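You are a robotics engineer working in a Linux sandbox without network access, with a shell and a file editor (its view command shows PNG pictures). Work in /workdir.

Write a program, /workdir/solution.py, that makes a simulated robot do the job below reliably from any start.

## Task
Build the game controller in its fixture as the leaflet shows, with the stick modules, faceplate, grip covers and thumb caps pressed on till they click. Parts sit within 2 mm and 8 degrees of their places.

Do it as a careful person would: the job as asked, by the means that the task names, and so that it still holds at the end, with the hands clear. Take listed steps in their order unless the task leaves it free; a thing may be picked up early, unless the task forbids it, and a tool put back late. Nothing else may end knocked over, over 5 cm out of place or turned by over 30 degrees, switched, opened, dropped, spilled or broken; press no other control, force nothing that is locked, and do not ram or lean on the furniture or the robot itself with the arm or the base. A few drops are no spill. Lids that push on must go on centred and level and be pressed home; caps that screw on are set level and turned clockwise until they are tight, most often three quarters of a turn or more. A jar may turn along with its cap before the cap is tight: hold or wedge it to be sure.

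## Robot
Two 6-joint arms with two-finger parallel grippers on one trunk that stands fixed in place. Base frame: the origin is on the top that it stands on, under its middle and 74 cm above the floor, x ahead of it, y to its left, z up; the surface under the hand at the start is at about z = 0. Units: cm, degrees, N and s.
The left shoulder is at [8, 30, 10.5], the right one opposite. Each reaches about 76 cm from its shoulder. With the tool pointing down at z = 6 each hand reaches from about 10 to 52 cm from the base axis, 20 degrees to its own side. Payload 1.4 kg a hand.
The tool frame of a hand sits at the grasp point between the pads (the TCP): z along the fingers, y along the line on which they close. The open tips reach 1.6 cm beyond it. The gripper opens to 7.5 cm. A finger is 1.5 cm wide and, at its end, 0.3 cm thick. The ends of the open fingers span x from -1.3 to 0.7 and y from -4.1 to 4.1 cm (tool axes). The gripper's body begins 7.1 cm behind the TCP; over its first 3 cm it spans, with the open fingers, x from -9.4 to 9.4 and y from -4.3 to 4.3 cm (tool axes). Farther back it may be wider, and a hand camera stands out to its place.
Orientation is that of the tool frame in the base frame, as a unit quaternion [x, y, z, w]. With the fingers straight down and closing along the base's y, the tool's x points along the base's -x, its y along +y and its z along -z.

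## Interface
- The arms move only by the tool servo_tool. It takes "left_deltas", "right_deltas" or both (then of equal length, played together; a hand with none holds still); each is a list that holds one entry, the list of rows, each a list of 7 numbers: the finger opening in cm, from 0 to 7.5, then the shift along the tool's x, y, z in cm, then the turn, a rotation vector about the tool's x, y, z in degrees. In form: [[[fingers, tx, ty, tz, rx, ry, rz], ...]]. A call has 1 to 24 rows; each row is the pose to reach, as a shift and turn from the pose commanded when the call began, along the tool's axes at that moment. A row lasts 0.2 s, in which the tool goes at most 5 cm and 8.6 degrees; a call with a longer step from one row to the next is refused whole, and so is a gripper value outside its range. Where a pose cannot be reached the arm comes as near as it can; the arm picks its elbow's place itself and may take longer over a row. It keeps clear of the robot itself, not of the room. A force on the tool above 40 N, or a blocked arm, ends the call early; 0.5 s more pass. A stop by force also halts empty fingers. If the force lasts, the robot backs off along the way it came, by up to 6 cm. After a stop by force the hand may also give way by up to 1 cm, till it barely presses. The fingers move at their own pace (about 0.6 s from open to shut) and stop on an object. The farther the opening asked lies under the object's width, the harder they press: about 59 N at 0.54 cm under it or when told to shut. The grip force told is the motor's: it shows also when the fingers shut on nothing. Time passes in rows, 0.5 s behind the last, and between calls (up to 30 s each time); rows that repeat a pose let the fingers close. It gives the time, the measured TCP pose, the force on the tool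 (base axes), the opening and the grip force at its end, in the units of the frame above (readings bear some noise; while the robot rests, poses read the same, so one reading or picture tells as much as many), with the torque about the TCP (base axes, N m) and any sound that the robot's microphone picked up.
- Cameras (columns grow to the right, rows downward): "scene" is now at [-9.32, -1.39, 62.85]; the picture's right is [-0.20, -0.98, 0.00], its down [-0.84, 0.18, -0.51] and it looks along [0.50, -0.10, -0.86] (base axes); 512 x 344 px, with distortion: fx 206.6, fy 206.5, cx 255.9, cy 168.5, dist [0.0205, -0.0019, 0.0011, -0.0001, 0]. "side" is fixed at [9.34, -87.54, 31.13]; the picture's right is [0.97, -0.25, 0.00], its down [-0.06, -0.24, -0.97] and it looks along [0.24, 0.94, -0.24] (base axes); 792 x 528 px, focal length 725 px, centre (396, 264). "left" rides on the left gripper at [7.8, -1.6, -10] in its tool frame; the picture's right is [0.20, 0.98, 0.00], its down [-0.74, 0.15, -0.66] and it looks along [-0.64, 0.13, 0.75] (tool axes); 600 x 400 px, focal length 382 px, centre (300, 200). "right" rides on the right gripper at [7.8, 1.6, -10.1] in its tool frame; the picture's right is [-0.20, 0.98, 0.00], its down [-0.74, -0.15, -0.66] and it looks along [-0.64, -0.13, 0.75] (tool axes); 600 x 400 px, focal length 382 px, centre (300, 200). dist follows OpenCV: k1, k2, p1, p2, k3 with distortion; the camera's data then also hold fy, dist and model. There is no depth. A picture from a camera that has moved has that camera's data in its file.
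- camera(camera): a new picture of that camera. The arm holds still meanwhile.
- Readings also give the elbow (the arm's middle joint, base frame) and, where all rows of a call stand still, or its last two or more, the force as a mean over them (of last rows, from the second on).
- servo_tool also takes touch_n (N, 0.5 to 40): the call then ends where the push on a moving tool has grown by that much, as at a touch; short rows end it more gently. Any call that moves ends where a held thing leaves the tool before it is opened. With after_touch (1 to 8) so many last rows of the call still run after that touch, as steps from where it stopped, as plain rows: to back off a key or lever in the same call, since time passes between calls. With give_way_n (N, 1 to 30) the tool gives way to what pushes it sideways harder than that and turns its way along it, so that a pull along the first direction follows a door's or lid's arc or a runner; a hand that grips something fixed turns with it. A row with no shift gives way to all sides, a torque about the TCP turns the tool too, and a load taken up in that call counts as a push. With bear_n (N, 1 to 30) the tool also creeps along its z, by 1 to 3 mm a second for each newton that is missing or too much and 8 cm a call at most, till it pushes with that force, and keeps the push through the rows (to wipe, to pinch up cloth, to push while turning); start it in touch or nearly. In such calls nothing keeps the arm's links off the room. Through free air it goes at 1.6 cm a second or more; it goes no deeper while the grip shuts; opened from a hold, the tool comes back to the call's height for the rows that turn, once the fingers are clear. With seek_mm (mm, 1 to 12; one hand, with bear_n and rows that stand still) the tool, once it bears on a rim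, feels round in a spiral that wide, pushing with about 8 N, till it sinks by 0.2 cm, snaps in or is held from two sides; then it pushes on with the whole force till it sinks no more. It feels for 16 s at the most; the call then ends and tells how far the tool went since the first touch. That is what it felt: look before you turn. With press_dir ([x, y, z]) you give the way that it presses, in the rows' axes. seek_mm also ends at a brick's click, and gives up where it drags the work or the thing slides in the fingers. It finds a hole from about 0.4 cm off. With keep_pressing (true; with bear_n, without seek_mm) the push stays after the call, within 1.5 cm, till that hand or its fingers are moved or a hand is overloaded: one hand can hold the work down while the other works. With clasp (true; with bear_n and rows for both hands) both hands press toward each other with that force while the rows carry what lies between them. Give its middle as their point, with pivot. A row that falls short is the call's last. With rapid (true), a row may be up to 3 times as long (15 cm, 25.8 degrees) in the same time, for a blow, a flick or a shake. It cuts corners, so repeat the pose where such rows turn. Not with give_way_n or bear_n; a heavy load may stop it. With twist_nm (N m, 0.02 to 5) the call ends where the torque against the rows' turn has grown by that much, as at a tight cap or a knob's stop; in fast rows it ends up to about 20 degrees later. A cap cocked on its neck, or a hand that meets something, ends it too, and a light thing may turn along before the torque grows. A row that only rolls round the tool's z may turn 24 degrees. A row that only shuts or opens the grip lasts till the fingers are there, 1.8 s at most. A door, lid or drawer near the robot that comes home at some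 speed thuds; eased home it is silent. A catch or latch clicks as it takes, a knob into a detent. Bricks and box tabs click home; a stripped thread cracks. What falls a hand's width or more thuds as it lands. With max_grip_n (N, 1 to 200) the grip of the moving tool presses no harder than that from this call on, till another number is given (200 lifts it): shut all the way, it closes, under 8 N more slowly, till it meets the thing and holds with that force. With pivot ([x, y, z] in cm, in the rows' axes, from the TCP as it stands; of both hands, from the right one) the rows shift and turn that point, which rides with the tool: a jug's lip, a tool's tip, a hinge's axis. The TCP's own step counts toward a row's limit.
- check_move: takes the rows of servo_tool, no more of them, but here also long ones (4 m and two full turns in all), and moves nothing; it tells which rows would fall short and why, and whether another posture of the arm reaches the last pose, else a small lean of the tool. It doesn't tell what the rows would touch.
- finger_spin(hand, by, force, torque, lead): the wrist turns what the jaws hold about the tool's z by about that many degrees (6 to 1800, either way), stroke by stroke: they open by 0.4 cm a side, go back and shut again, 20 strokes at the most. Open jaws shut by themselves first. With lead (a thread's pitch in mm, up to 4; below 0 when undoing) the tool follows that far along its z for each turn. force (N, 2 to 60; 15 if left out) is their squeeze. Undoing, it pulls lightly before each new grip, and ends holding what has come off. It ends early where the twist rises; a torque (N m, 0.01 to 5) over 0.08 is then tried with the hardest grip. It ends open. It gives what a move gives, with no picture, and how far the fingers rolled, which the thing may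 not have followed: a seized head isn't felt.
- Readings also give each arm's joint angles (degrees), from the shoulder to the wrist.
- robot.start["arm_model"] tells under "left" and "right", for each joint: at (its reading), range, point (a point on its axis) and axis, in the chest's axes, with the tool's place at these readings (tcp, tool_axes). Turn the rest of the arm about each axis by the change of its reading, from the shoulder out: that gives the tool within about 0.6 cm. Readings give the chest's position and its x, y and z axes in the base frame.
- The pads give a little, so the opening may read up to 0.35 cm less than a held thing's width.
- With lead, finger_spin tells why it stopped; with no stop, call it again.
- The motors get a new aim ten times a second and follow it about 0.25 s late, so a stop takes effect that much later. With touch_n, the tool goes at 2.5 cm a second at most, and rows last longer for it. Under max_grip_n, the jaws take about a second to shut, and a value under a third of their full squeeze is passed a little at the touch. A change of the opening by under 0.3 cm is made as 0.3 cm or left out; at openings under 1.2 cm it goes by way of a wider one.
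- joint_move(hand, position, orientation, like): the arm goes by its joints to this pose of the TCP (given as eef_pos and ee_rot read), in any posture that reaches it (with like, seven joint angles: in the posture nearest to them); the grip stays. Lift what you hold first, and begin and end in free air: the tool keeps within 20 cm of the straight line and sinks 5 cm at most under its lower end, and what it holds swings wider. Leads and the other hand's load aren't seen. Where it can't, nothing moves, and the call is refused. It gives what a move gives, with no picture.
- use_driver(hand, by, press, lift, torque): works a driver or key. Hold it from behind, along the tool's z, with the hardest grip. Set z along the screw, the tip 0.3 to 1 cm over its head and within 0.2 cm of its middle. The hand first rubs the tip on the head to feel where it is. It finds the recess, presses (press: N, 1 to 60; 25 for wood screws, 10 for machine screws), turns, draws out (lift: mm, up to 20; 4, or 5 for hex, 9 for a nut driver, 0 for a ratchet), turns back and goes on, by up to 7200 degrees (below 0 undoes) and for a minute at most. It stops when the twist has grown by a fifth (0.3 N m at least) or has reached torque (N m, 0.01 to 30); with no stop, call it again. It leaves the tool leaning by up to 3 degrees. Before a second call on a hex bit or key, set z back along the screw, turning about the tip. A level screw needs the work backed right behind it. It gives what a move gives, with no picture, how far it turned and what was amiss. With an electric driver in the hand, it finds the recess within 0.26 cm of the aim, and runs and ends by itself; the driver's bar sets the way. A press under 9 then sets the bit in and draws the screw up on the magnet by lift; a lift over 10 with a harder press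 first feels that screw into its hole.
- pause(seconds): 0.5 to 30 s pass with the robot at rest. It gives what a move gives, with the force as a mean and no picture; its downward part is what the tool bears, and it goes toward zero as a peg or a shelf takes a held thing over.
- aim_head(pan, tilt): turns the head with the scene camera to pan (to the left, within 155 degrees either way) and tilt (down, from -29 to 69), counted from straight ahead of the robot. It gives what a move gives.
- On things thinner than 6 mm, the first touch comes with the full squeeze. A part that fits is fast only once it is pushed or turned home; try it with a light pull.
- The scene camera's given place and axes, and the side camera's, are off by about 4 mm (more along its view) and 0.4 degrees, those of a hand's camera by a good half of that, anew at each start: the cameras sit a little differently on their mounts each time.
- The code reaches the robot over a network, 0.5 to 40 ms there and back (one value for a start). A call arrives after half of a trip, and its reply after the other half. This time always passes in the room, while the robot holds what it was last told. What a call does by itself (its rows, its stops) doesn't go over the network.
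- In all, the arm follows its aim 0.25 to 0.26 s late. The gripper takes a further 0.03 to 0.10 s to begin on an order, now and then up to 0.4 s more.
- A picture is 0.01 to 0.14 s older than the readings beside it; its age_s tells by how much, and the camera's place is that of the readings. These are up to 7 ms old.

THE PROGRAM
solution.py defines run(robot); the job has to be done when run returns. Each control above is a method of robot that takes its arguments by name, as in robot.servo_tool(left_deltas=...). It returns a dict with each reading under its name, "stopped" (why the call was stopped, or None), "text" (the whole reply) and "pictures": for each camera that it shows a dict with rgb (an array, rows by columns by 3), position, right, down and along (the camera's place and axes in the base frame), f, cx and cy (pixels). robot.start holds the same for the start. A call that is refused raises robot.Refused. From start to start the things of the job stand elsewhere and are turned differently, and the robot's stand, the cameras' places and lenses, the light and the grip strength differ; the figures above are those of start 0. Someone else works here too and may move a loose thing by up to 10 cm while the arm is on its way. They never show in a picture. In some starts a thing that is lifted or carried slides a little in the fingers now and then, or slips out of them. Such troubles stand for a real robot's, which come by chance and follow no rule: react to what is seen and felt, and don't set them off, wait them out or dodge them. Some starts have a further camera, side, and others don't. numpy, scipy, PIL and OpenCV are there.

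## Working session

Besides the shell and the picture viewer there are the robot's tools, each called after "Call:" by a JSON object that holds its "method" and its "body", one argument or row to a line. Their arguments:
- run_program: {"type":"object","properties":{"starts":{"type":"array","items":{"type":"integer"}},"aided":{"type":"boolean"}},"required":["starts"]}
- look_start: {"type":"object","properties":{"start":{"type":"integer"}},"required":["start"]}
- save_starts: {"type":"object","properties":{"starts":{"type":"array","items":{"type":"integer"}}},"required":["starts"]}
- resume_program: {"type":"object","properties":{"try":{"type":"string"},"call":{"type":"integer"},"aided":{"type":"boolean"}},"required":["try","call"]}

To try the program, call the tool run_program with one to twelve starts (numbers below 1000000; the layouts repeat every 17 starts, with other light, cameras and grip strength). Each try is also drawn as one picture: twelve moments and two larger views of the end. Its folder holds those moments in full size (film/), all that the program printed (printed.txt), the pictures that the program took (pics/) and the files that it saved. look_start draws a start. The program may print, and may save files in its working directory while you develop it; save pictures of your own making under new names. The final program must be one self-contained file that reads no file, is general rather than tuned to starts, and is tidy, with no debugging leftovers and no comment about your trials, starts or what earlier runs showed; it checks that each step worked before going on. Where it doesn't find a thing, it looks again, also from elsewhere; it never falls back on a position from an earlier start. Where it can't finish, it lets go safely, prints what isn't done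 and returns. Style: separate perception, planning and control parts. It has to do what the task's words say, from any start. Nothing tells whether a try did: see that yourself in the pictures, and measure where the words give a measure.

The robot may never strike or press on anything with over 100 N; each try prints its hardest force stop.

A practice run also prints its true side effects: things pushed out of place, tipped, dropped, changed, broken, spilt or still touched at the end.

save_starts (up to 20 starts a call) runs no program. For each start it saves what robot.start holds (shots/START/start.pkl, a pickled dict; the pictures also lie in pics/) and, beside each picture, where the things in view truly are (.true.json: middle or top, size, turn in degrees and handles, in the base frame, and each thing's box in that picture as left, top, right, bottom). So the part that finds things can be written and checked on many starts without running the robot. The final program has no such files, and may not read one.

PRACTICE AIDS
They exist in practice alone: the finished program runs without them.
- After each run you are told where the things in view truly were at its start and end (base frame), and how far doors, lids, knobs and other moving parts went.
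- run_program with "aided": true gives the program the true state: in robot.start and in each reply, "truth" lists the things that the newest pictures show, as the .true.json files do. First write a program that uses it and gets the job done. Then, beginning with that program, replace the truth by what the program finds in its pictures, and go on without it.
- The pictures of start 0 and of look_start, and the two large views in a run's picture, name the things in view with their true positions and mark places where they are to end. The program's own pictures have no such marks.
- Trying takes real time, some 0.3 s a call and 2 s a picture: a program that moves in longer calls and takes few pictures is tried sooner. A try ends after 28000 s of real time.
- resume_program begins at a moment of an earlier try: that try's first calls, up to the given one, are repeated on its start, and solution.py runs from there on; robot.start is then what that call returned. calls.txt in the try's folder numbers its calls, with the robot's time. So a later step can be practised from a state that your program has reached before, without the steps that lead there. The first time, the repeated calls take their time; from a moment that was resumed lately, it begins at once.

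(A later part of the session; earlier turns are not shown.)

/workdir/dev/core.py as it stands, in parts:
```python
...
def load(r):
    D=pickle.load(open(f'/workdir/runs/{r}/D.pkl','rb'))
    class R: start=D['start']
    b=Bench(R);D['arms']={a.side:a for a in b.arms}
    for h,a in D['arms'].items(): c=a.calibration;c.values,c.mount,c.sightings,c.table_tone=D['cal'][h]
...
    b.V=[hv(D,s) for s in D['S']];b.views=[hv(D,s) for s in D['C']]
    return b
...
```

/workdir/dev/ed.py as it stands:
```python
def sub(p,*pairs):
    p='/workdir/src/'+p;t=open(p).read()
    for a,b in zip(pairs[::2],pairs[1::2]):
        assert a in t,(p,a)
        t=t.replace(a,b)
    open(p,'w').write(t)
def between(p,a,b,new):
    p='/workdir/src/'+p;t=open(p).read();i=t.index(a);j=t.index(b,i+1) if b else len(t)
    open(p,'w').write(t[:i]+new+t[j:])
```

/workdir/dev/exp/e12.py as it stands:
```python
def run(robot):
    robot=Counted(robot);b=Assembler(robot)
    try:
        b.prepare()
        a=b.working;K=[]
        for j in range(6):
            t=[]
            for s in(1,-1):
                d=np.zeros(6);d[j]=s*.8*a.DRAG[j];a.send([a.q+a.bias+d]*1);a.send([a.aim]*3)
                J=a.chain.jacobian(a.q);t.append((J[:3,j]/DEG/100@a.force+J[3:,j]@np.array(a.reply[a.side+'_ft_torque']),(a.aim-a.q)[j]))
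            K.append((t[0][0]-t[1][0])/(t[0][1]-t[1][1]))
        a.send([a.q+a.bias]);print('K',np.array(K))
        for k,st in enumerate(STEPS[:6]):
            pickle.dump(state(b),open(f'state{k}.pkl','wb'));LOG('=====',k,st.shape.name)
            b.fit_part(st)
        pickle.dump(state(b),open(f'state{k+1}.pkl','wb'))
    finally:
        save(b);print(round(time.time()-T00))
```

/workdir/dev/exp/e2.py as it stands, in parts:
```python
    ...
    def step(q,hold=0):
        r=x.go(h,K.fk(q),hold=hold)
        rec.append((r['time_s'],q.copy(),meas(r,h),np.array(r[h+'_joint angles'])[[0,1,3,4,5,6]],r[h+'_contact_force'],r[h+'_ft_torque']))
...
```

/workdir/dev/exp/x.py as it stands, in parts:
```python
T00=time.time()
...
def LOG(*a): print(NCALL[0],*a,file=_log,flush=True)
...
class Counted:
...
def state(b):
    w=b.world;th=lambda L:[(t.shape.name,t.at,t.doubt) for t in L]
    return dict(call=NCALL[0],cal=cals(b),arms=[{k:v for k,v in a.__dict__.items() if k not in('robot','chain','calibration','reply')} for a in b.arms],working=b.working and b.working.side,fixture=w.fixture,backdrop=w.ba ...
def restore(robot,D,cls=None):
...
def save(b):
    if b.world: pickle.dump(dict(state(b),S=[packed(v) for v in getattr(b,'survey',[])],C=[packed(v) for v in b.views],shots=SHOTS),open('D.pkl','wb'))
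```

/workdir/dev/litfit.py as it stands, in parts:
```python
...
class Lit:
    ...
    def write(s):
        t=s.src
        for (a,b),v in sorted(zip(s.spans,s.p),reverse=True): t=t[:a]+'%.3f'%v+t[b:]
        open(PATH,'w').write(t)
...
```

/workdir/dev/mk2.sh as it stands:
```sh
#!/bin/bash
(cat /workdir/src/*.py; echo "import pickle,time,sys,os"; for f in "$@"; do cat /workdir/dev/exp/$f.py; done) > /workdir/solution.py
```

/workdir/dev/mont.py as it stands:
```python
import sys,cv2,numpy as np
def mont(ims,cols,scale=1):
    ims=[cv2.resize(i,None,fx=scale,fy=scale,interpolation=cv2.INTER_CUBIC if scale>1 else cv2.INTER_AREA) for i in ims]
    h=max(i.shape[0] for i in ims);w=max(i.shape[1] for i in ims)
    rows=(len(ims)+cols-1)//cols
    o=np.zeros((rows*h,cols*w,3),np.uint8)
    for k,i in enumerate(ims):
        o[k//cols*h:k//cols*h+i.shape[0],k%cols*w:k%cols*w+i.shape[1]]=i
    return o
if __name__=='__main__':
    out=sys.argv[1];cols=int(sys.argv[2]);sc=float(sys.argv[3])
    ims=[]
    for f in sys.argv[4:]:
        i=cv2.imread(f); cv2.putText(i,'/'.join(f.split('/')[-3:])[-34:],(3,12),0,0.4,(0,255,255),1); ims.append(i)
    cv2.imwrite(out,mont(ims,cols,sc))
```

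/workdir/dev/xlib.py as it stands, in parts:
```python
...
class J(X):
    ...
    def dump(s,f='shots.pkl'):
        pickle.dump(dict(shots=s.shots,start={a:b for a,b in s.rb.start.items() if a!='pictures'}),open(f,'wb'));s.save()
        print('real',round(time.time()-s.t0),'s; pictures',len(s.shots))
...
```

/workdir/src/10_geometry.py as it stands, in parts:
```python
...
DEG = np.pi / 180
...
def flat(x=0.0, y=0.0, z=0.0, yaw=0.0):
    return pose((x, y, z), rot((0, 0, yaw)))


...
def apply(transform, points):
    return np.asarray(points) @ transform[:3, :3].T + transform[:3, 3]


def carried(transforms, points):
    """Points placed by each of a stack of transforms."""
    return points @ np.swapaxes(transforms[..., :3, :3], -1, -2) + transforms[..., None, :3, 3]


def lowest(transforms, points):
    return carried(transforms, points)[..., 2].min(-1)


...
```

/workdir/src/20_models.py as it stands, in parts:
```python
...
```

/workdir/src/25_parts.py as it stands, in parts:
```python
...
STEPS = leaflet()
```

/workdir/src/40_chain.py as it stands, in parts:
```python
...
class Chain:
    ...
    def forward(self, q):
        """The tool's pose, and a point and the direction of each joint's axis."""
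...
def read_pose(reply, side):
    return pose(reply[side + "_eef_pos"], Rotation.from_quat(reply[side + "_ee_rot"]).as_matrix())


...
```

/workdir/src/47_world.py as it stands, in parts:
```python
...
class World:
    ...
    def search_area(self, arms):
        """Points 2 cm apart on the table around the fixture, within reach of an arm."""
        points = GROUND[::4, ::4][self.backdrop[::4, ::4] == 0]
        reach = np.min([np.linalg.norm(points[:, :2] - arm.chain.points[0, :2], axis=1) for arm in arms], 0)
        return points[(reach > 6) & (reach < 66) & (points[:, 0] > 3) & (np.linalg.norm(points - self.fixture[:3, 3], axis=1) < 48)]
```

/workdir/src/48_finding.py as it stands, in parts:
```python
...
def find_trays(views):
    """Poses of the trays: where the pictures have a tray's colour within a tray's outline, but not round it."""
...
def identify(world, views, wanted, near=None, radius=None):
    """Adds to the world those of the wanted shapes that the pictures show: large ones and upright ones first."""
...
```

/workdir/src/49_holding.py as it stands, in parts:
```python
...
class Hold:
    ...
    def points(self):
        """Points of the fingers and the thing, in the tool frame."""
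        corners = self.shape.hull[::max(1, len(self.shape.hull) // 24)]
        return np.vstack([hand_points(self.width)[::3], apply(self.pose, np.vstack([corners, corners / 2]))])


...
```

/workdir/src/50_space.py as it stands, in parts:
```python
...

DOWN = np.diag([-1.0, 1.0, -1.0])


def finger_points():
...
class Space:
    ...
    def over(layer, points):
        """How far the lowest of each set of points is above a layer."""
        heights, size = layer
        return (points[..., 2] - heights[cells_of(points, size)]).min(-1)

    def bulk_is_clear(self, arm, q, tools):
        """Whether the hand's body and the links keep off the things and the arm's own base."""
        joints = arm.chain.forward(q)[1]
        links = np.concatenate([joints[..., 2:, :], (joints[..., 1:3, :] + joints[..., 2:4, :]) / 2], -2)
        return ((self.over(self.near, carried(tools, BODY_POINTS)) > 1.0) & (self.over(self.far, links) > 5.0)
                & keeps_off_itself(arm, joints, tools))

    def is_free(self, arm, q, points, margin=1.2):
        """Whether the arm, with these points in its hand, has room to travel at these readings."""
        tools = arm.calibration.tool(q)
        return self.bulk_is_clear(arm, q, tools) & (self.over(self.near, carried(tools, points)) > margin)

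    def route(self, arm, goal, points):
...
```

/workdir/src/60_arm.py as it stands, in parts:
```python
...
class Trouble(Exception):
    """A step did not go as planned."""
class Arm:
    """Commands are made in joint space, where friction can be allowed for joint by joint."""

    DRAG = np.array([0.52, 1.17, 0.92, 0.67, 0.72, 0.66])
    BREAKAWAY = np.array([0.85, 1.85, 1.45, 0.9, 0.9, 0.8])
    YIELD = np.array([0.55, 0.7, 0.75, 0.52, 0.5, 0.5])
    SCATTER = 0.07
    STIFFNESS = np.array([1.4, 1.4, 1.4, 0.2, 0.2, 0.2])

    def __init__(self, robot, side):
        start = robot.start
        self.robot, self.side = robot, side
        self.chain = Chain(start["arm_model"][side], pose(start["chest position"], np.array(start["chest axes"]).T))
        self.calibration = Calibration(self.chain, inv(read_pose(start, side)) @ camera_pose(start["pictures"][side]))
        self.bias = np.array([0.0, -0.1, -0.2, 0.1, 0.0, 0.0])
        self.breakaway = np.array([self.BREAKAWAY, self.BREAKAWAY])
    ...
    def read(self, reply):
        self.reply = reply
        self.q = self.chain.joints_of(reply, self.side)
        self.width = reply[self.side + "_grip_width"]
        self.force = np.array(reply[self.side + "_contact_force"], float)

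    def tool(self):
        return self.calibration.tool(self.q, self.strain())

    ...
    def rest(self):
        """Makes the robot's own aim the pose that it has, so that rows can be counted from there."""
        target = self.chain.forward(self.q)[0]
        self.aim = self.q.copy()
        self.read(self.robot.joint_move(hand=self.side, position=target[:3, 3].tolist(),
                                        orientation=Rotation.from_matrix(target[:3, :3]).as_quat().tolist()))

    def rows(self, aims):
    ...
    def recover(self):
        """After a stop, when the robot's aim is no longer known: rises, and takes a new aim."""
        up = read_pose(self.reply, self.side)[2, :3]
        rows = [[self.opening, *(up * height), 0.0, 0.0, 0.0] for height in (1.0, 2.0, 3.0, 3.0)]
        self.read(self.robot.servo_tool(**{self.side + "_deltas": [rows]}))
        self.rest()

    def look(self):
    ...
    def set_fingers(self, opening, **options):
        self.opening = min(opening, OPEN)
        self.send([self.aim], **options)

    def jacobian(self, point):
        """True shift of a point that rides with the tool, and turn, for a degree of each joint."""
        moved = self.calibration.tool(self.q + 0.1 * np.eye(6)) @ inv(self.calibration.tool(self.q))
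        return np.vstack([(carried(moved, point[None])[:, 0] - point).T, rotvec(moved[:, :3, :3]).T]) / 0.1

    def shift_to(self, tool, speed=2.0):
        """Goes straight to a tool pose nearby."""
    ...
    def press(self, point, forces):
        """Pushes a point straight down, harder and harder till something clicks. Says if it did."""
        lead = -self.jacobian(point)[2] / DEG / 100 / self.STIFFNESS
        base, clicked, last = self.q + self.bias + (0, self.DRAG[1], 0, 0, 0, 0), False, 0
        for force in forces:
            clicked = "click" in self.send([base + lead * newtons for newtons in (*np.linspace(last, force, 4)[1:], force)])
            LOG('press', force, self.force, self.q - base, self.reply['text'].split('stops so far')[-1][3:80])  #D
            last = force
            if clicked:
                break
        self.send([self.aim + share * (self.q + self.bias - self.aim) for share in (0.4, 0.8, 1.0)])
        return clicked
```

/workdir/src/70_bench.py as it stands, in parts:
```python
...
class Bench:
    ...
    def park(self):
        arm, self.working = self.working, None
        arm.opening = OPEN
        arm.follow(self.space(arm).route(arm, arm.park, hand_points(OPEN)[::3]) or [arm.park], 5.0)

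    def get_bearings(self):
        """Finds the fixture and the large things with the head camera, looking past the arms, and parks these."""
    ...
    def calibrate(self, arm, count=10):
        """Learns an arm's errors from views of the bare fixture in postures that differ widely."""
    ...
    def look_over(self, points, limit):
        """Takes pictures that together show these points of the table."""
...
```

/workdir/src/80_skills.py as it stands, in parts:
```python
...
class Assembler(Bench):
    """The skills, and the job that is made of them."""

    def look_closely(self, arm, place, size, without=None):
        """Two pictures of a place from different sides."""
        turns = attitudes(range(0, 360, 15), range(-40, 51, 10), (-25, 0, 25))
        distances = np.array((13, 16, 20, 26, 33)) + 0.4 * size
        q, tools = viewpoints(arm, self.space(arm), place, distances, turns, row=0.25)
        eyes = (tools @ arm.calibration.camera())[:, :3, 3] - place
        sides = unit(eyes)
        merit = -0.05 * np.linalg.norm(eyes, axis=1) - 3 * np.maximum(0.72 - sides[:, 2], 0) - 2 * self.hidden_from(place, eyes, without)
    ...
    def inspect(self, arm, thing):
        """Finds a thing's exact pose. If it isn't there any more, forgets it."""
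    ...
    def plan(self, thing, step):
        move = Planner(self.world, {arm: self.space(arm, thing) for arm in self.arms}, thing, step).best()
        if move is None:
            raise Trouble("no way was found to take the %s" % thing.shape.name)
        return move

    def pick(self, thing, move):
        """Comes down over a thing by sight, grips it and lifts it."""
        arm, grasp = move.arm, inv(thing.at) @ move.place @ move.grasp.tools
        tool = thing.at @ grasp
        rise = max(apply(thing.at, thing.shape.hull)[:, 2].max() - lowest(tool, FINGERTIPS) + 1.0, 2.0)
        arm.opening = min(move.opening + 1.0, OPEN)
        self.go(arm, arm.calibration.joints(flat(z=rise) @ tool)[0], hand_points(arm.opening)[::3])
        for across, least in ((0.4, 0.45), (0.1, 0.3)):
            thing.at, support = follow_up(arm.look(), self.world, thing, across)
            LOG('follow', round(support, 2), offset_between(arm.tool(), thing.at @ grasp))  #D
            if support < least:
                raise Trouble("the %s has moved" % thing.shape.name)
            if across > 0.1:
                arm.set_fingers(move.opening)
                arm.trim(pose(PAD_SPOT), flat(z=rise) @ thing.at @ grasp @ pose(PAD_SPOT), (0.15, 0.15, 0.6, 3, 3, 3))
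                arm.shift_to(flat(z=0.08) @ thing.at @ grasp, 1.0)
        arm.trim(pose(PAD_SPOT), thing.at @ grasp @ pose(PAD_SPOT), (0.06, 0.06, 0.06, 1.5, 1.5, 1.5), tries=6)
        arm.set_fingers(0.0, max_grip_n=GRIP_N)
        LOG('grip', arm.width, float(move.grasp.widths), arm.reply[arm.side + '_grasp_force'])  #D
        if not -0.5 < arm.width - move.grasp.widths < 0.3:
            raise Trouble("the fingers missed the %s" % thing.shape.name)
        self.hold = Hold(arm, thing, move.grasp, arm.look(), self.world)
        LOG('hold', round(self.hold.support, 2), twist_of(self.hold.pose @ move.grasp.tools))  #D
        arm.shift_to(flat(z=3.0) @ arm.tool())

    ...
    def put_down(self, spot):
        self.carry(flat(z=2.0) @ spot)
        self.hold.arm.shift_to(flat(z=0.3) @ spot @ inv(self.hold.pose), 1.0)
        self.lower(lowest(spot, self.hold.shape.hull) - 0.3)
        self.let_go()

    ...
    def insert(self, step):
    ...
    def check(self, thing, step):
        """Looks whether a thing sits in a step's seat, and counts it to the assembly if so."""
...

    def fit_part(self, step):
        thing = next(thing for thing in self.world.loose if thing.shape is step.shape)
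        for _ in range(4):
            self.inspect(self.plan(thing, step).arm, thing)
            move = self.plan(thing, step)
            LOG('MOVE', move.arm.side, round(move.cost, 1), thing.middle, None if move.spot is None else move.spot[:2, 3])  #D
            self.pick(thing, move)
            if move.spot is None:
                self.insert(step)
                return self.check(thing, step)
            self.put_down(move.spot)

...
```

```bash
cd /workdir; cat src/20_models*; sed -n 1,200p dev/core.py | cut -c1-200
```

```text
# =====================================================================================
# The things: shapes of the fingers, the fixture and the parts
# The fixture's frame lies on the table, x toward the shoulder buttons and y to the left.
# =====================================================================================

TABLE = np.array([95.0, 125.0, 125.0])
STEEL, BLOCK, SHELL, FINGER = (138, 142, 135), (55, 90, 125), (56, 59, 58), (45, 45, 45)
ORANGE, PURPLE = (160, 85, 32), (88, 55, 100)
TIP, TRAY_FLOOR = 1.56, 0.41

# The shut finger on the tool's +y side, in sections: z, then from x to x and from y to y.
FINGER_SECTIONS = np.array([
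    (-7.6, -9.3, 0.61, 0.45, 2.55), (-5.2, -7.64, 0.61, 0.33, 2.43), (-3.3, -4.88, 0.6, 0.215, 1.64),
    (-1.19, -3.0, 0.594, 0.085, 0.758), (0.86, -1.15, 0.565, -0.01, 0.41), (TIP, -0.51, 0.55, 0.01, 0.28)])
FINGERTIPS = np.c_[rect(-0.51, 0.55, -0.28, 0.28), np.full(4, TIP + 0.15)]
ONE_FINGER = loft([(rect(*sides), z) for z, *sides in FINGER_SECTIONS], FINGER)


def fingers(opening):
    return both_sides(ONE_FINGER.moved(flat(y=opening / 2)))


def body_outline(front, back, half_width, radius, flare):
    corner = arc(back - radius, half_width - radius, radius, 0, 88, 7)
    return np.vstack([corner, [(front, half_width + flare), (front, -half_width - flare)], corner[::-1] * (1, -1)])


def grip_outline():
    root = -1.073
    return np.array([(root, 7.882), (root, 4.403), (-3.922, 5.286), (-4.541, 5.738), (-4.829, 6.454),
                     (-4.693, 7.202), (-4.183, 7.770), (-3.444, 7.986)])


def fixture_mesh():
    deck, floor, rim, blocks = 1.207, 1.547, 2.731, 2.106
    front, back, half, radius, wall = -0.945, 4.747, 7.776, 2.400, 0.244
    notch_in, notch_out, pin_x, pin_y, seat, grip_floor, lip = 3.153, 4.838, 3.146, 3.195, 2.451, 2.257, 0.254
    plate = prism(rect(-6.088, 6.763, *both(9.921)), 0, deck, TABLE, top_colour=STEEL)
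    upper = plate.edges[:, :, 2].min(1) > 0.5
    plate.edges, plate.edge_normals = plate.edges[upper], plate.edge_normals[upper]
    outer, inner = (body_outline(front + d, back - d, half - d, radius - d, 0.098) for d in (0, wall))
    walls = np.vstack([[(back, notch_out)], outer, [(back, -notch_out), (back - wall, -notch_out)],
                       inner[::-1], [(back - wall, notch_out)]])
    grip, hollow = grip_outline(), lip + 0.177
    side = join(prism(rect(-0.727, 1.222, 7.958, 8.964), deck, blocks, BLOCK),
                prism(rect(4.100, back, 2.999, 4.993), floor, 2.019, SHELL),
                post(0.381, floor, seat, SHELL, pin_x, pin_y), post(0.171, seat, 3.585, SHELL, pin_x, pin_y),
                prism(rect(-0.349, 0.040, 5.101, 6.089), floor, 2.538, SHELL),
                loft([(inset(grip, 0.351), deck), (grip, 1.653), (grip, rim)], SHELL, [inset(grip, hollow)]),
                frame(inset(grip, lip), hollow - lip, rim, 3.031, SHELL),
                prism(inset(grip, lip + 0.1), deck, grip_floor, (48, 50, 50)),
                frame(rect(-3.160, -1.441, 5.528, 7.455), 0.131, grip_floor, 2.691, SHELL),
                prism(rect(-1.12, -0.89, 4.55, 7.77), deck, rim, SHELL))
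    return join(plate, both_sides(side), prism(walls, floor, rim, SHELL),
                prism(rect(-2.030, -1.022, *both(2.968)), deck, blocks, BLOCK),
                prism(rect(4.815, 5.813, *both(2.171)), deck, blocks, BLOCK),
                prism(rect(back - wall, back, *both(notch_in)), floor, rim, SHELL),
                loft([(inner, deck), (outer, floor)], SHELL, top_colour=(48, 50, 50)),
                frame(rect(-0.349, 3.031, *both(2.487)), 0.143, floor, 2.029, SHELL))


FIXTURE = fixture_mesh()


def battery_mesh():
    return pebble(*both(1.498), *both(2.299), 0, 0.950, 0.150, (60, 100, 171))


def motor_mesh():
    def axle(radius, first, last, height, colour):
        return lathe([(radius, first), (radius, last)], colour, count=16).moved(pose((0, 0, height), rot((0, -90, 0))))

    end, top = 0.667, 1.404
    return join(pebble(*both(end), *both(0.8), 0, top, 0.275, (135, 138, 124)),
                prism(rect(end - 0.05, 0.748, *both(0.714)), 0.105, 1.316, (167, 65, 60)),
                axle(0.07, end, 1.0, 1.044, STEEL), axle(0.426, 0.924, 1.340, 0.975, (150, 120, 35)))


def shoulder_mesh():
    grey, neck, top = (115, 124, 121), 0.138, 1.577
    return join(pebble(neck, 0.885, *both(1.211), 0, 1.580, 0.216, grey),
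                prism(rect(*both(neck), *both(0.809)), 0, top, grey),
                prism(rect(-0.441, -neck, *both(0.988)), 0, top, grey))


def board_mesh():
    top, pad, back, half = 0.161, (140, 145, 133), 2.166, 7.182
    side = np.array([(-back, half), (1.354, half), (back, 6.379)])
    holes = [circle(1.570, sign * 3.189, 0.206, 12) for sign in (1, -1)]
    deep, left, right = 1.216, 1.263, 1.473
    socket = np.array([(-deep, left), (-deep, -right), (0.524, -right), (deep, -0.773), (deep, left)])
    sockets = [frame(socket, 0.148, top, 0.439, colour).moved(flat(-0.819, sign * 2.099))
               for sign, colour in ((1, ORANGE), (-1, PURPLE))]
    return join(prism(np.vstack([side, side[::-1] * (1, -1)]), 0, top, (50, 100, 60), holes), *sockets,
                post(1.102, top, 0.939, pad, 0.482, 5.291), post(1.576, top, 0.944, pad, 0.488, -5.305),
                pebble(1.280, 2.077, *both(0.800), top, 0.987, 0.1, pad),
                prism(rect(-1.605, -0.620, *both(0.487)), top, 0.261, (40, 40, 38)),
                prism(rect(0.076, 0.488, *both(0.308)), top, 0.235, STEEL))


def module_mesh(colour):
    deep, left, right, base, cube, top = 1.049, 1.099, 1.302, 0.276, 0.659, 1.376
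    plate = np.array([(-deep, left), (-deep, -right), (0.449, -right), (deep, -0.707), (deep, left)])
    half = 0.467
    arch = np.vstack([arc(0.912, 0, half, -90, 90, 7), [(base, half), (base, -half)]])
    pot = prism(arch, cube, 0.919, colour).moved(pose(rotation=np.array([[0, 0, 1], [0, -1, 0], [1, 0, 0]])))
    mirroring = 0.55 * np.array(STEEL) + 0.3 * np.array(colour)
    return join(prism(plate, 0, base, colour), prism(rect(*both(cube), *both(cube)), base, top, mirroring, [circle(0, 0, 0.467)], STEEL),
                post(0.5, base, top - 0.03, (95, 90, 80)), post(0.197, top - 0.03, 2.103, STEEL), pot, pot.moved(flat(yaw=90)),
                prism(rect(*both(0.352), -1.143, -cube), base, 0.782, (125, 120, 112)))


def cover_mesh():
    outline = grip_outline() - (-2.9, 6.3)
    edge = [(0, 0), (0, 1.3), (0.07, 1.58), (0.22, 1.77), (0.5, 1.88)]
    return loft([(inset(outline, by), z) for by, z in edge], (46, 48, 46))


def faceplate_mesh():
    white, top, under = (185, 190, 175), 2.068, 1.671
    outline = body_outline(*both(2.834), 7.773, 2.371, 0.110)
    row, cluster, step = 0.149, 5.308, 1.203
    holes = [rect(*both(0.499), *both(0.500)) + (row, cluster), rect(*both(0.496), *both(0.947)) + (1.352, 0)]
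    holes += [circle(-1.153, sign * 2.103, 1.050, 24) for sign in (1, -1)]
    holes += [circle(x, y, 0.598) for x, y in circle(row, -cluster, step, 4)]
    return join(prism(outline, under, top, white, holes), frame(outline, 0.24, 0, under, white))


def button_mesh(colour):
    radius = 0.535
    return lathe([(radius, 0), (radius, 1.493), (0.490, 1.653)], colour, count=24)


def pad_mesh():
    black, arm, stem, under = (28, 29, 27), rect(*both(1.268), *both(0.425)), 0.433, 1.479
    cross = np.vstack([apply(flat(yaw=yaw), np.c_[[arm[1], arm[2], arm[2, [1, 1]]], np.zeros(3)])[:, :2] for yaw in range(0, 360, 90)])
    return join(prism(rect(*both(stem), *both(stem)), 0, under, black), prism(cross, under, 1.930, black))


def centre_mesh():
    return prism(rect(*both(0.421), *both(0.868)), 0, 1.560, (70, 80, 80))


def cap_mesh(colour):
    stem, under = 0.445, 1.099
    head = [(0.671, under), (0.840, 1.283), (0.855, 1.326), (0.885, 1.692)]
    return join(lathe([(stem, 0), (stem, under)], colour), lathe(head, colour, count=24))


def tray_meshes():
    corners = rect(*both(10.526), *both(9.293))[[2, 3, 0, 1]]
    outline = np.vstack([arc(*corner, 0.635, 90 * k, 90 * k + 90, 4) for k, corner in enumerate(corners)])
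    rim = frame(outline, 0.249, 0, 0.695, (100, 114, 116))
    return join(prism(inset(outline, 0.25), 0, TRAY_FLOOR, (114, 130, 132)), rim), rim


TRAY, TRAY_RIM = tray_meshes()
import glob,pickle,sys,os,time,json
for _f in sorted(glob.glob('/workdir/src/*.py')):
    exec(compile(open(_f).read(),_f,'exec'))
np.set_printoptions(precision=3,suppress=True,linewidth=200,legacy="1.25")
LOG=SHOW=lambda *a:None
from mont import mont
def camT(p): return pose(p['position'],Rotation.from_matrix(np.array([p['right'],p['down'],p['along']]).T).as_matrix())
def meas(r,h): return pose(r[h+'_eef_pos'],Rotation.from_quat(r[h+'_ee_rot']).as_matrix())
def overlay(view,E,at,zoom=2,box=None,gain=200,gamma=.7,size=None):
    if box is None: box=(0,0,view.width,view.height)
    x0,y0,x1,y1=box
    if size: zoom=size/max(x1-x0,y1-y0)
    M=np.array([[zoom,0,-(x0-.5)*zoom-.5],[0,zoom,-(y0-.5)*zoom-.5]])
    im=cv2.warpAffine(view.rgb[...,::-1].copy(),M,(int((x1-x0)*zoom),int((y1-y0)*zoom)),flags=cv2.INTER_CUBIC)
    im=(255*np.clip(im/gain,0,1)**gamma).astype(np.uint8)
    for e,a in zip(E,at):
        if not len(e.edge): continue
        p=view.project(apply(a,e.points))@M[:,:2].T+M[:,2]
        w=e.residuals(a,1.5)[1]/np.maximum(e.weight,1e-6) if hasattr(e,'found') else np.ones(len(p))
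        for q,ww in zip(p,w): cv2.circle(im,tuple(int(v) for v in q*8),8,(0,255,0) if ww>.35 else (0,0,255),-1,cv2.LINE_AA,3)
    return im[::-1,::-1].copy()
def loadrun(r):
    D=pickle.load(open(f'/workdir/runs/{r}/D2.pkl','rb'))
    class R: start=D['start']
    D['arms']={h:Arm(R,h) for h in('left','right')}
    for h,a in D['arms'].items(): a.calibration.values,a.calibration.mount,a.calibration.sightings=D['cal'][h]
    return D
def hv(D,s):
    return HandView(s['pic'],D['arms'][s['side']].calibration,s['q'],s['strain'],s['width'])

def load(r):
    D=pickle.load(open(f'/workdir/runs/{r}/D.pkl','rb'))
    class R: start=D['start']
    b=Bench(R);D['arms']={a.side:a for a in b.arms}
    for h,a in D['arms'].items(): c=a.calibration;c.values,c.mount,c.sightings,c.table_tone=D['cal'][h]
    b.world=World(D['fixture'],D['backdrop'],[a.chain.points[0] for a in b.arms]);b.D=D
    b.V=[hv(D,s) for s in D['S']];b.views=[hv(D,s) for s in D['C']]
    return b
def mosaic(V,cell=.2,z=.4,box=(0,70,-75,75)):
    x,y=np.mgrid[box[0]:box[1]:cell,box[2]:box[3]:cell];P=np.dstack([x,y,0*x+z]);o=np.zeros(x.shape+(3,),np.uint8);best=np.zeros(x.shape)
    for v in V:
        c,ok=v.sample(v.rgb,P);d=v.camera[:3,3]-P;q=ok*d[...,2]/(d**2).sum(-1);k=q>best;o[k]=c[k][:,::-1];best[k]=q[k]
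    return o
def crops(V,things,n=3,size=150):
    o=[]
    for th in things:
        for v in best_views(V,apply(th.at,th.shape.hull),n):
            seen=inv(v.camera)@th.at;f=Fit(v,th.shape.mesh,seen,carried_doubt(inv(seen),CAMERA_DOUBT));c=v.project(apply(seen,th.shape.middle));r=.9*th.shape.size*v.f/seen[2,3]+6
            o.append(overlay(v,[f.edges],[f.at],box=(c[0]-r,c[1]-r,c[0]+r,c[1]+r),size=size))
    return o
```

```bash
cd /workdir; cat > /tmp/p1.py <<'EOF'
import sys; sys.path.insert(0,'/workdir/dev')
from ed import *
sub('60_arm.py',
'STIFFNESS = np.array([1.4, 1.4, 1.4, 0.2, 0.2, 0.2])','STIFFNESS = np.array([1.4, 1.4, 1.4, 0.7, 0.2, 0.2])',
"""            LOG('press', force, self.force, self.q - base, self.reply['text'].split('stops so far')[-1][3:80])  #D
""","""            J = self.chain.jacobian(self.q)  #D
            LOG('press', force, self.force, self.q - base, 'lead', self.aim - self.q, 'tau', J[:3].T / DEG / 100 @ self.force + J[3:].T @ np.array(self.reply[self.side + '_ft_torque']))  #D
""",
"""        up = read_pose(self.reply, self.side)[2, :3]
        rows = [[self.opening, *(up * height), 0.0, 0.0, 0.0] for height in (1.0, 2.0, 3.0, 3.0)]
        self.read(self.robot.servo_tool(**{self.side + "_deltas": [rows]}))
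        self.rest()
""","""        for _ in range(3):
            up = read_pose(self.reply, self.side)[2, :3]
            rows = [[self.opening, *(up * height), 0.0, 0.0, 0.0] for height in (1.0, 2.0, 3.0, 3.0)]
            self.read(self.robot.servo_tool(**{self.side + "_deltas": [rows]}))
            if self.rest():
                break
""",
"""        \"\"\"Makes the robot's own aim the pose that it has, so that rows can be counted from there.\"\"\"
        target = self.chain.forward(self.q)[0]
        self.aim = self.q.copy()
        self.read(self.robot.joint_move(hand=self.side, position=target[:3, 3].tolist(),
                                        orientation=Rotation.from_matrix(target[:3, :3]).as_quat().tolist()))
""","""        \"\"\"Makes the robot's own aim the pose that it has, so that rows can be counted from there. Says if it did.\"\"\"
        target = self.chain.forward(self.q)[0]
        self.aim = self.q.copy()
        try:
            self.read(self.robot.joint_move(hand=self.side, position=target[:3, 3].tolist(),
                                            orientation=Rotation.from_matrix(target[:3, :3]).as_quat().tolist()))
        except self.robot.Refused:
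            return False
        return True
""")
sub('50_space.py',
"""        return self.bulk_is_clear(arm, q, tools) & (self.over(self.near, carried(tools, points)) > margin)
""","""        points = carried(tools, points)
        return self.bulk_is_clear(arm, q, tools) & (np.minimum(self.over(self.near, points), points[..., 2].min(-1) - PART_HEIGHT) > margin)
""",
"""DOWN = np.diag([-1.0, 1.0, -1.0])
""","""DOWN = np.diag([-1.0, 1.0, -1.0])
PART_HEIGHT = 2.0
""")
sub('80_skills.py',
"rise = max(apply(thing.at, thing.shape.hull)[:, 2].max() - lowest(tool, FINGERTIPS) + 1.0, 2.0)",
"rise = max(apply(thing.at, thing.shape.hull)[:, 2].max(), PART_HEIGHT) + 0.8 - lowest(tool, FINGERTIPS)",
'''    """The skills, and the job that is made of them."""
''','''    """What an arm can do with a part."""

    hold = None
''')
between('80_skills.py','    def fit_part(self, step):',None,'''    def fit_part(self, thing, step):
        """Takes a thing to its seat, by way of the table where one grasp can't do it."""
        for _ in range(5):
            self.inspect(self.plan(thing, step).arm, thing)
            move = self.plan(thing, step)
            LOG('MOVE', move.arm.side, round(move.cost, 1), thing.middle, None if move.spot is None else move.spot[:2, 3])  #D
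            self.pick(thing, move)
            if move.spot is None:
                self.insert(step)
                return self.check(thing, step)
            self.put_down(move.spot)
        raise Trouble("the %s could not be turned for its seat" % thing.shape.name)
''')
open('/workdir/src/90_job.py','w').write('''# =====================================================================================
# The job
# =====================================================================================


class Job(Assembler):
    """Goes through the leaflet, and sets things right when a step fails."""

    def prepare(self):
        self.get_bearings()
        for arm in self.arms:
            self.calibrate(arm)
        views = self.look_over(self.world.search_area(self.arms), 24)
        self.survey = views  #D
        self.world.trays = find_trays(views)
        missing = identify(self.world, views, [step.shape for step in STEPS])
        LOG('missing', [shape.name for shape in missing])  #D

    def missing(self):
        shapes = [step.shape for step in STEPS]
        for thing in self.world.loose + self.world.seated:
            shapes.remove(thing.shape)
        return shapes

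    def find(self, shape, near):
        """A loose thing of this shape. If none is known, looks round where it last was, then everywhere."""
        area = self.world.search_area(self.arms)
        for radius in (13, 25, None, None):
            things = [thing for thing in self.world.loose if thing.shape is shape]
            if things:
                return things[0]
            if radius is None:
                identify(self.world, self.look_over(area, 24), self.missing())
            elif near is not None:
                views = self.look_over(area[np.linalg.norm(area[:, :2] - near[:2], axis=1) < radius], radius // 2)
                identify(self.world, views, [shape], near, radius)
            LOG('SEARCHED', radius, [thing.middle for thing in self.world.loose if thing.shape is shape])  #D
        raise Trouble("the %s was not found" % shape.name)

    def free_hand(self):
        """Sets down whatever the working hand may still hold, and opens it."""
        arm = self.working
        if self.hold:
            thing, self.hold = self.hold.thing, None
            self.world.loose.remove(thing)
        if arm:
            arm.set_fingers(max(arm.opening, arm.width + 0.5))
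            arm.shift_to(flat(z=3.0) @ arm.tool(), 1.0)

    def do(self, step):
        near = None
        for _ in range(4):
            thing = self.find(step.shape, near)
            try:
                return self.fit_part(thing, step)
            except Trouble:
                near = thing.middle
                self.free_hand()
        raise Trouble("the %s could not be seated" % step.shape.name)
''')
open('/workdir/dev/exp/e13.py','w').write('''def run(robot):
    robot=Counted(robot);cfg={};exec(open('/workdir/dev/cfg.py').read(),cfg);k0=0
    if cfg.get('RESUME'):
        r,k0=cfg['RESUME'];b=restore(robot,pickle.load(open(f'/workdir/runs/{r}/state{k0}.pkl','rb')),Job)
    else: b=Job(robot)
    try:
        if not cfg.get('RESUME'): b.prepare()
        for k,st in list(enumerate(STEPS))[k0:cfg.get('LAST',19)]:
            pickle.dump(state(b),open(f'state{k}.pkl','wb'));LOG('=====',k,st.shape.name)
            try: b.do(st)
            except Trouble as t: print(k,t)
        pickle.dump(state(b),open(f'state{k+1}.pkl','wb'))
        b.park()
    finally:
        save(b);print(round(time.time()-T00))
''')
open('/workdir/dev/cfg.py','w').write('LAST=19\n')
EOF
python3 /tmp/p1.py; dev/mk2.sh x e13; cat src/45_eyes.py | sed -n 1,125p
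```

```text
# =====================================================================================
# Perception, part 3: what the cameras tell about the hand and the fixture
# =====================================================================================

CAMERA_DOUBT = spread(0.08, 0.08, 0.08, 0.15, 0.15, 0.15)
BODY_ROW = 350
TRAY_TINT = (0.12, 0.015)
BARE_TABLE, BARE_TRAY = 1, 2


def disc(radius):
    return cv2.getStructuringElement(cv2.MORPH_ELLIPSE, (2 * radius + 1,) * 2)


def grown(mask, pixels):
    return cv2.dilate(mask.astype(np.uint8), disc(pixels)) > 0


def tones_of(rgb):
    """Logarithmic brightness, redness and blueness."""
    light = np.log(np.asarray(rgb, np.float32) + 4)
    return np.stack([light.mean(-1), light[..., 0] - light[..., 1], light[..., 2] - light[..., 1]], -1)


class PlacedView(View):
    """A picture whose camera has a known pose, and sees the bare table in a known tone."""

    camera = table_tone = None

    @property
    def up(self):
        return self.camera[2, :3]

    def sample(self, image, points):
        """An image's values at points of the world, and whether the picture shows these."""
        local = apply(inv(self.camera), points)
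        pixels = np.rint(self.project(local)).astype(int)
        x, y = np.clip(pixels[..., 0], 0, self.width - 1), np.clip(pixels[..., 1], 0, self.height - 1)
        return image[y, x], (local[..., 2] > 2) & (x == pixels[..., 0]) & (y == pixels[..., 1]) & ~self.hidden[y, x]

    def point_at(self, pixels, height):
        """Where the rays through these pixels come down to a height."""
        rays = self.rays(pixels) @ self.camera[:3, :3].T
        return self.camera[:3, 3] + rays * ((height - self.camera[2, 3]) / np.minimum(rays[..., 2], -1e-3))[..., None]

    @cached_property
    def tones(self):
        """Each pixel's tones, relative to the table's."""
        tones = tones_of(cv2.GaussianBlur(self.smooth, (0, 0), 0.7)) - self.table_tone
        plain = (surfaces_of(tones) > 0) & ~self.hidden
        if plain.sum() > 3000:
            tones[..., 0] -= np.median(tones[plain, 0])
        total, weight = (cv2.GaussianBlur(layer[::8, ::8], (0, 0), 4) for layer in (tones[..., 0] * plain, plain.astype(np.float32)))
        tones[..., 0] -= 0.7 * cv2.resize(total / (weight + 0.05), (self.width, self.height))
        return tones

    @cached_property
    def surfaces(self):
        return surfaces_of(self.tones)

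    @cached_property
    def busy(self):
        """Pixels that are neither table nor tray. Grey parts look like a tray, but lie close between edges."""
        light = np.ascontiguousarray(self.tones[..., 0])
        slope = np.hypot(cv2.Sobel(light, -1, 1, 0), cv2.Sobel(light, -1, 0, 1)) / 8
        marked = (self.surfaces == 0) | (slope > max(0.02, 4 * np.median(slope)))
        between = cv2.morphologyEx(marked.astype(np.uint8), cv2.MORPH_CLOSE, disc(int(0.35 * self.f / self.camera[2, 3])))
        return (between > 0) & (self.surfaces != BARE_TABLE)

    def quality(self, points):
        """How steeply and closely the camera looks at points, from 0 to 1."""
        return looks_from(self.camera[:3, 3] - points)


def looks_from(offsets):
    distance = np.linalg.norm(offsets, axis=-1)
    return np.clip((offsets[..., 2] / distance - 0.35) / 0.3, 0, 1) * np.clip((55 - distance) / 18, 0, 1)


def surfaces_of(tones):
    """Labels of the pixels that look like bare table or bare tray."""
    table, tray = (np.hypot(tones[..., 1] - red, tones[..., 2] - blue) for red, blue in ((0, 0), TRAY_TINT))
    lit = (tones[..., 0] > -1.25) & (tones[..., 0] < 0.55)
    return np.select([lit & (table < 0.06), lit & (tray < 0.045)], [BARE_TABLE, BARE_TRAY]).astype(np.uint8)


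def measure_table_tone(views, fixture):
    """The tone in which a camera sees the table: that of the least red surface round the fixture."""
    x, y = np.mgrid[-20:20:0.5, -20:20:0.5]
    around = apply(fixture, np.dstack([x, y, 0 * x])[(np.abs(x) > 8) | (np.abs(y) > 11.5)])
    samples = [view.sample(cv2.GaussianBlur(view.smooth, (0, 0), 1), around) for view in views]
    tones = tones_of(np.concatenate([colours[shown] for colours, shown in samples]))
    return np.median(tones[np.abs(tones[:, 1] - np.percentile(tones[:, 1], 20)) < 0.05], 0)


class HeadView(PlacedView):
    """The head camera's picture without its distortion."""

    def __init__(self, picture):
        f, cx, cy = picture["f"], picture["cx"] - 0.5, picture["cy"] - 0.5
        lens, ideal = (np.array([[f, 0, cx], [0, fy, cy], [0, 0, 1]]) for fy in (picture.get("fy", f), f))
        bend = np.array(picture.get("dist", np.zeros(5)), float)
        super().__init__({**picture, "rgb": cv2.undistort(np.ascontiguousarray(picture["rgb"], np.uint8), lens, bend, None, ideal)})
        self.camera, self.hidden = camera_pose(picture), self.rgb.max(2) == 0


class HandView(PlacedView):
    """A hand camera's picture, with the arm's state and the fingers masked out."""

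    def __init__(self, picture, calibration, q, strain, width):
        super().__init__(picture)
        self.calibration, self.q, self.strain = calibration, q, strain
        self.fingers = fingers(width if width > 0.05 else -0.22)
        self.place()

    def place(self):
        """Takes over what the calibration knows by now."""
        self.mount, self.table_tone = self.calibration.camera(), self.calibration.table_tone
        self.tool = self.calibration.tool(self.q, self.strain)
        self.camera = self.tool @ self.mount
        covered = Drawing(self, [(self.fingers, inv(self.mount))], (0, 0, self.width, self.height), self.up).face > 0
        covered[BODY_ROW:] = True
        self.hidden = grown(covered, 4)
```

Call:
{"method": "run_program", "body": {
  "starts": [20,23]
}}

```text
start 20: the program ran to its end; ended at 2535 s after 1816 calls; force stops 0; side effects: none; picture: runs/019_start20/film.png
truly, at the start (base frame, cm): battery pack middle [18.9, 51.5, 0.5], turned -117.0 degrees; main circuit board middle [41.6, 37.2, 1.8], turned -90.0 degrees; rumble motor middle [21.6, 12.8, 0.7], turned 13.0 degrees; shoulder button middle [17.6, 15.8, 0.8], turned 149.0 degrees; rumble motor middle [42.8, 23.5, 0.7], turned 61.0 degrees; shoulder button middle [46.9, 21.1, 0.8], turned -9.0 degrees; yellow face button middle [43.0, 14.9, 0.9], turned -109.0 degrees; red face button middle [5.5, -15.8, 0.9], turned -166.0 degrees; blue face button middle [29.5, -4.6, 1.3], turned 60.0 degrees; green face button middle [49.4, -1.0, 0.9], turned 131.0 degrees; direction pad middle [19.2, 24.9, 1.0], turned -52.0 degrees; centre button middle [25.1, -22.3, 0.8], turned 1.0 degrees; white faceplate middle [17.4, -1.3, 1.1], turned -72.0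 degrees; orange stick module middle [45.8, 11.2, 1.1], turned -75.0 degrees; orange thumb cap middle [44.2, 4.9, 0.9], turned 82.0 degrees; left grip cover middle [45.2, 52.3, 1.0], turned -3.0 degrees
truly, at the end (base frame, cm): battery pack middle [32.7, 14.1, 2.0], turned 91.0 degrees; main circuit board middle [32.9, 14.1, 3.0], turned -89.0 degrees; rumble motor middle [28.8, 7.5, 2.9], turned -89.0 degrees; shoulder button middle [17.7, 15.6, 0.8], turned 147.0 degrees; rumble motor middle [28.6, 20.5, 2.9], turned -89.0 degrees; shoulder button middle [36.2, 18.1, 2.8], turned -89.0 degrees; yellow face button middle [34.6, 8.8, 4.4], turned -140.0 degrees; red face button middle [5.5, -15.8, 0.9], turned -166.0 degrees; blue face button middle [32.3, 8.8, 4.4], turned -94.0 degrees; green face button middle [33.6, 10.3, 5.3], turned 154.0 degrees; direction pad middle [33.4, 19.4, 4.5], turned -180.0 degrees; centre button middle [34.9, 13.7, 5.6], turned -95.0 degrees; white faceplate middle [33.3, 14.1, 3.8], turned -90.0 degrees; orange stick module middle [32.0, 16.1, 3.8], turned -89.0 degrees; orange thumb cap middle [14.7, -1.6, 0.9], turned -79.0 degrees; left grip cover middle [28.3, 20.2, 3.7], turned -88.0 degrees
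4 the shoulder button could not be seated
12 the right arm can't go that way
13 the blue face button could not be seated
14 the right arm can't go that way
15 the centre button was not found
17 the orange thumb cap could not be seated
18 the purple thumb cap could not be seated
1071

start 23: the program crashed; ended at 1943 s after 1435 calls; force stops 0; side effects: none; picture: runs/019_start23/film.png
truly, at the start (base frame, cm): battery pack middle [44.7, 12.7, 0.5], turned 20.0 degrees; main circuit board middle [42.5, 28.5, 1.8], turned -85.0 degrees; rumble motor middle [20.3, 24.1, 0.7], turned 82.0 degrees; shoulder button middle [45.3, -0.3, 0.8], turned 65.0 degrees; rumble motor middle [14.5, 13.2, 0.7], turned 32.0 degrees; shoulder button middle [9.9, 1.4, 0.8], turned -78.0 degrees; red face button middle [31.1, -8.6, 0.9], turned 103.0 degrees; blue face button middle [47.0, 6.6, 0.9], turned 46.0 degrees; green face button middle [20.3, -4.2, 0.9], turned -124.0 degrees; direction pad middle [42.9, -5.3, 1.0], turned 144.0 degrees; centre button middle [37.4, -32.9, 0.8], turned 96.0 degrees; white faceplate middle [40.9, -19.2, 1.5], turned -90.0 degrees; orange stick module middle [22.5, 29.1, 1.1], turned 118.0 degrees; orange thumb cap middle [33.1, -33.0, 0.9], turned 151.0 degrees; left grip cover middle [28.9, 46.3, 1.0], turned -6.0 degrees; purple stick module middle [18.6, 0.2, 1.1], turned 121.0 degrees
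truly, at the end (base frame, cm): battery pack middle [32.7, 4.0, 2.0], turned 91.0 degrees; main circuit board middle [33.0, 4.0, 3.0], turned -89.0 degrees; rumble motor middle [20.3, 24.1, 0.7], turned 82.0 degrees; shoulder button middle [36.2, 8.0, 2.8], turned -89.0 degrees; rumble motor middle [28.7, 10.4, 2.9], turned -89.0 degrees; shoulder button middle [44.5, 2.4, 0.7], turned -98.0 degrees; red face button middle [31.1, -8.6, 0.9], turned 103.0 degrees; blue face button middle [47.0, 6.6, 0.9], turned 46.0 degrees; green face button middle [48.2, -3.0, 0.6], turned 151.0 degrees; direction pad middle [42.9, -5.3, 1.0], turned 144.0 degrees; centre button middle [37.4, -32.9, 0.8], turned 96.0 degrees; white faceplate middle [35.4, 0.6, 4.0], turned -68.0 degrees; orange stick module middle [28.1, 25.5, 1.3], turned -50.0 degrees; orange thumb cap middle [33.1, -33.0, 0.9], turned 151.0 degrees; left grip cover middle [28.3, 10.1, 3.7], turned -89.0 degrees; purple stick module middle [32.2, 1.8, 3.8], turned -90.0 degrees
1 the rumble motor was not found
4 the right arm can't go that way
6 the orange stick module was not found
10 the right arm can't go that way
11 the right arm can't go that way
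800
Traceback (most recent call last):
  File "solution.py", line 2419, in run
    try: b.do(st)
         ~~~~^^^^
  File "solution.py", line 2359, in do
    thing = self.find(step.shape, near)
  File "solution.py", line 2339, in find
    identify(self.world, self.look_over(area, 24), self.missing())
                         ~~~~~~~~~~~~~~^^^^^^^^^^
  File "solution.py", line 2105, in look_over
    self.go(arm, q)
    ~~~~~~~^^^^^^^^
  File "solution.py", line 2020, in go
    self.park()
    ~~~~~~~~~^^
  File "solution.py", line 2030, in park
    arm.follow(self.space(arm).route(arm, arm.park, hand_points(OPEN)[::3]) or [arm.park], 5.0)
    ~~~~~~~~~~^^^^^^^^^^^^^^^^^^^^^^^^^^^^^^^^^^^^^^^^^^^^^^^^^^^^^^^^^^^^^^^^^^^^^^^^^^^^^^^^^
  File "solution.py", line 1927, in follow
    self.send(aims + aims[-1:] * 2 + [stops[-1] + self.bias])
    ~~~~~~~~~^^^^^^^^^^^^^^^^^^^^^^^^^^^^^^^^^^^^^^^^^^^^^^^^
  File "solution.py", line 1893, in send
    self.read(self.robot.servo_tool(**{self.side + "_deltas": [self.rows(part)]}, rapid=True, **options))
              ~~~~~~~~~~~~~~~~~~~~~^^^^^^^^^^^^^^^^^^^^^^^^^^^^^^^^^^^^^^^^^^^^^^^^^^^^^^^^^^^^^^^^^^^^^
  File "solution.py", line 2390, in g
    o=f(**k);NCALL[0]+=1
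Refused: row 5 steps farther than a row can; nothing moved
```

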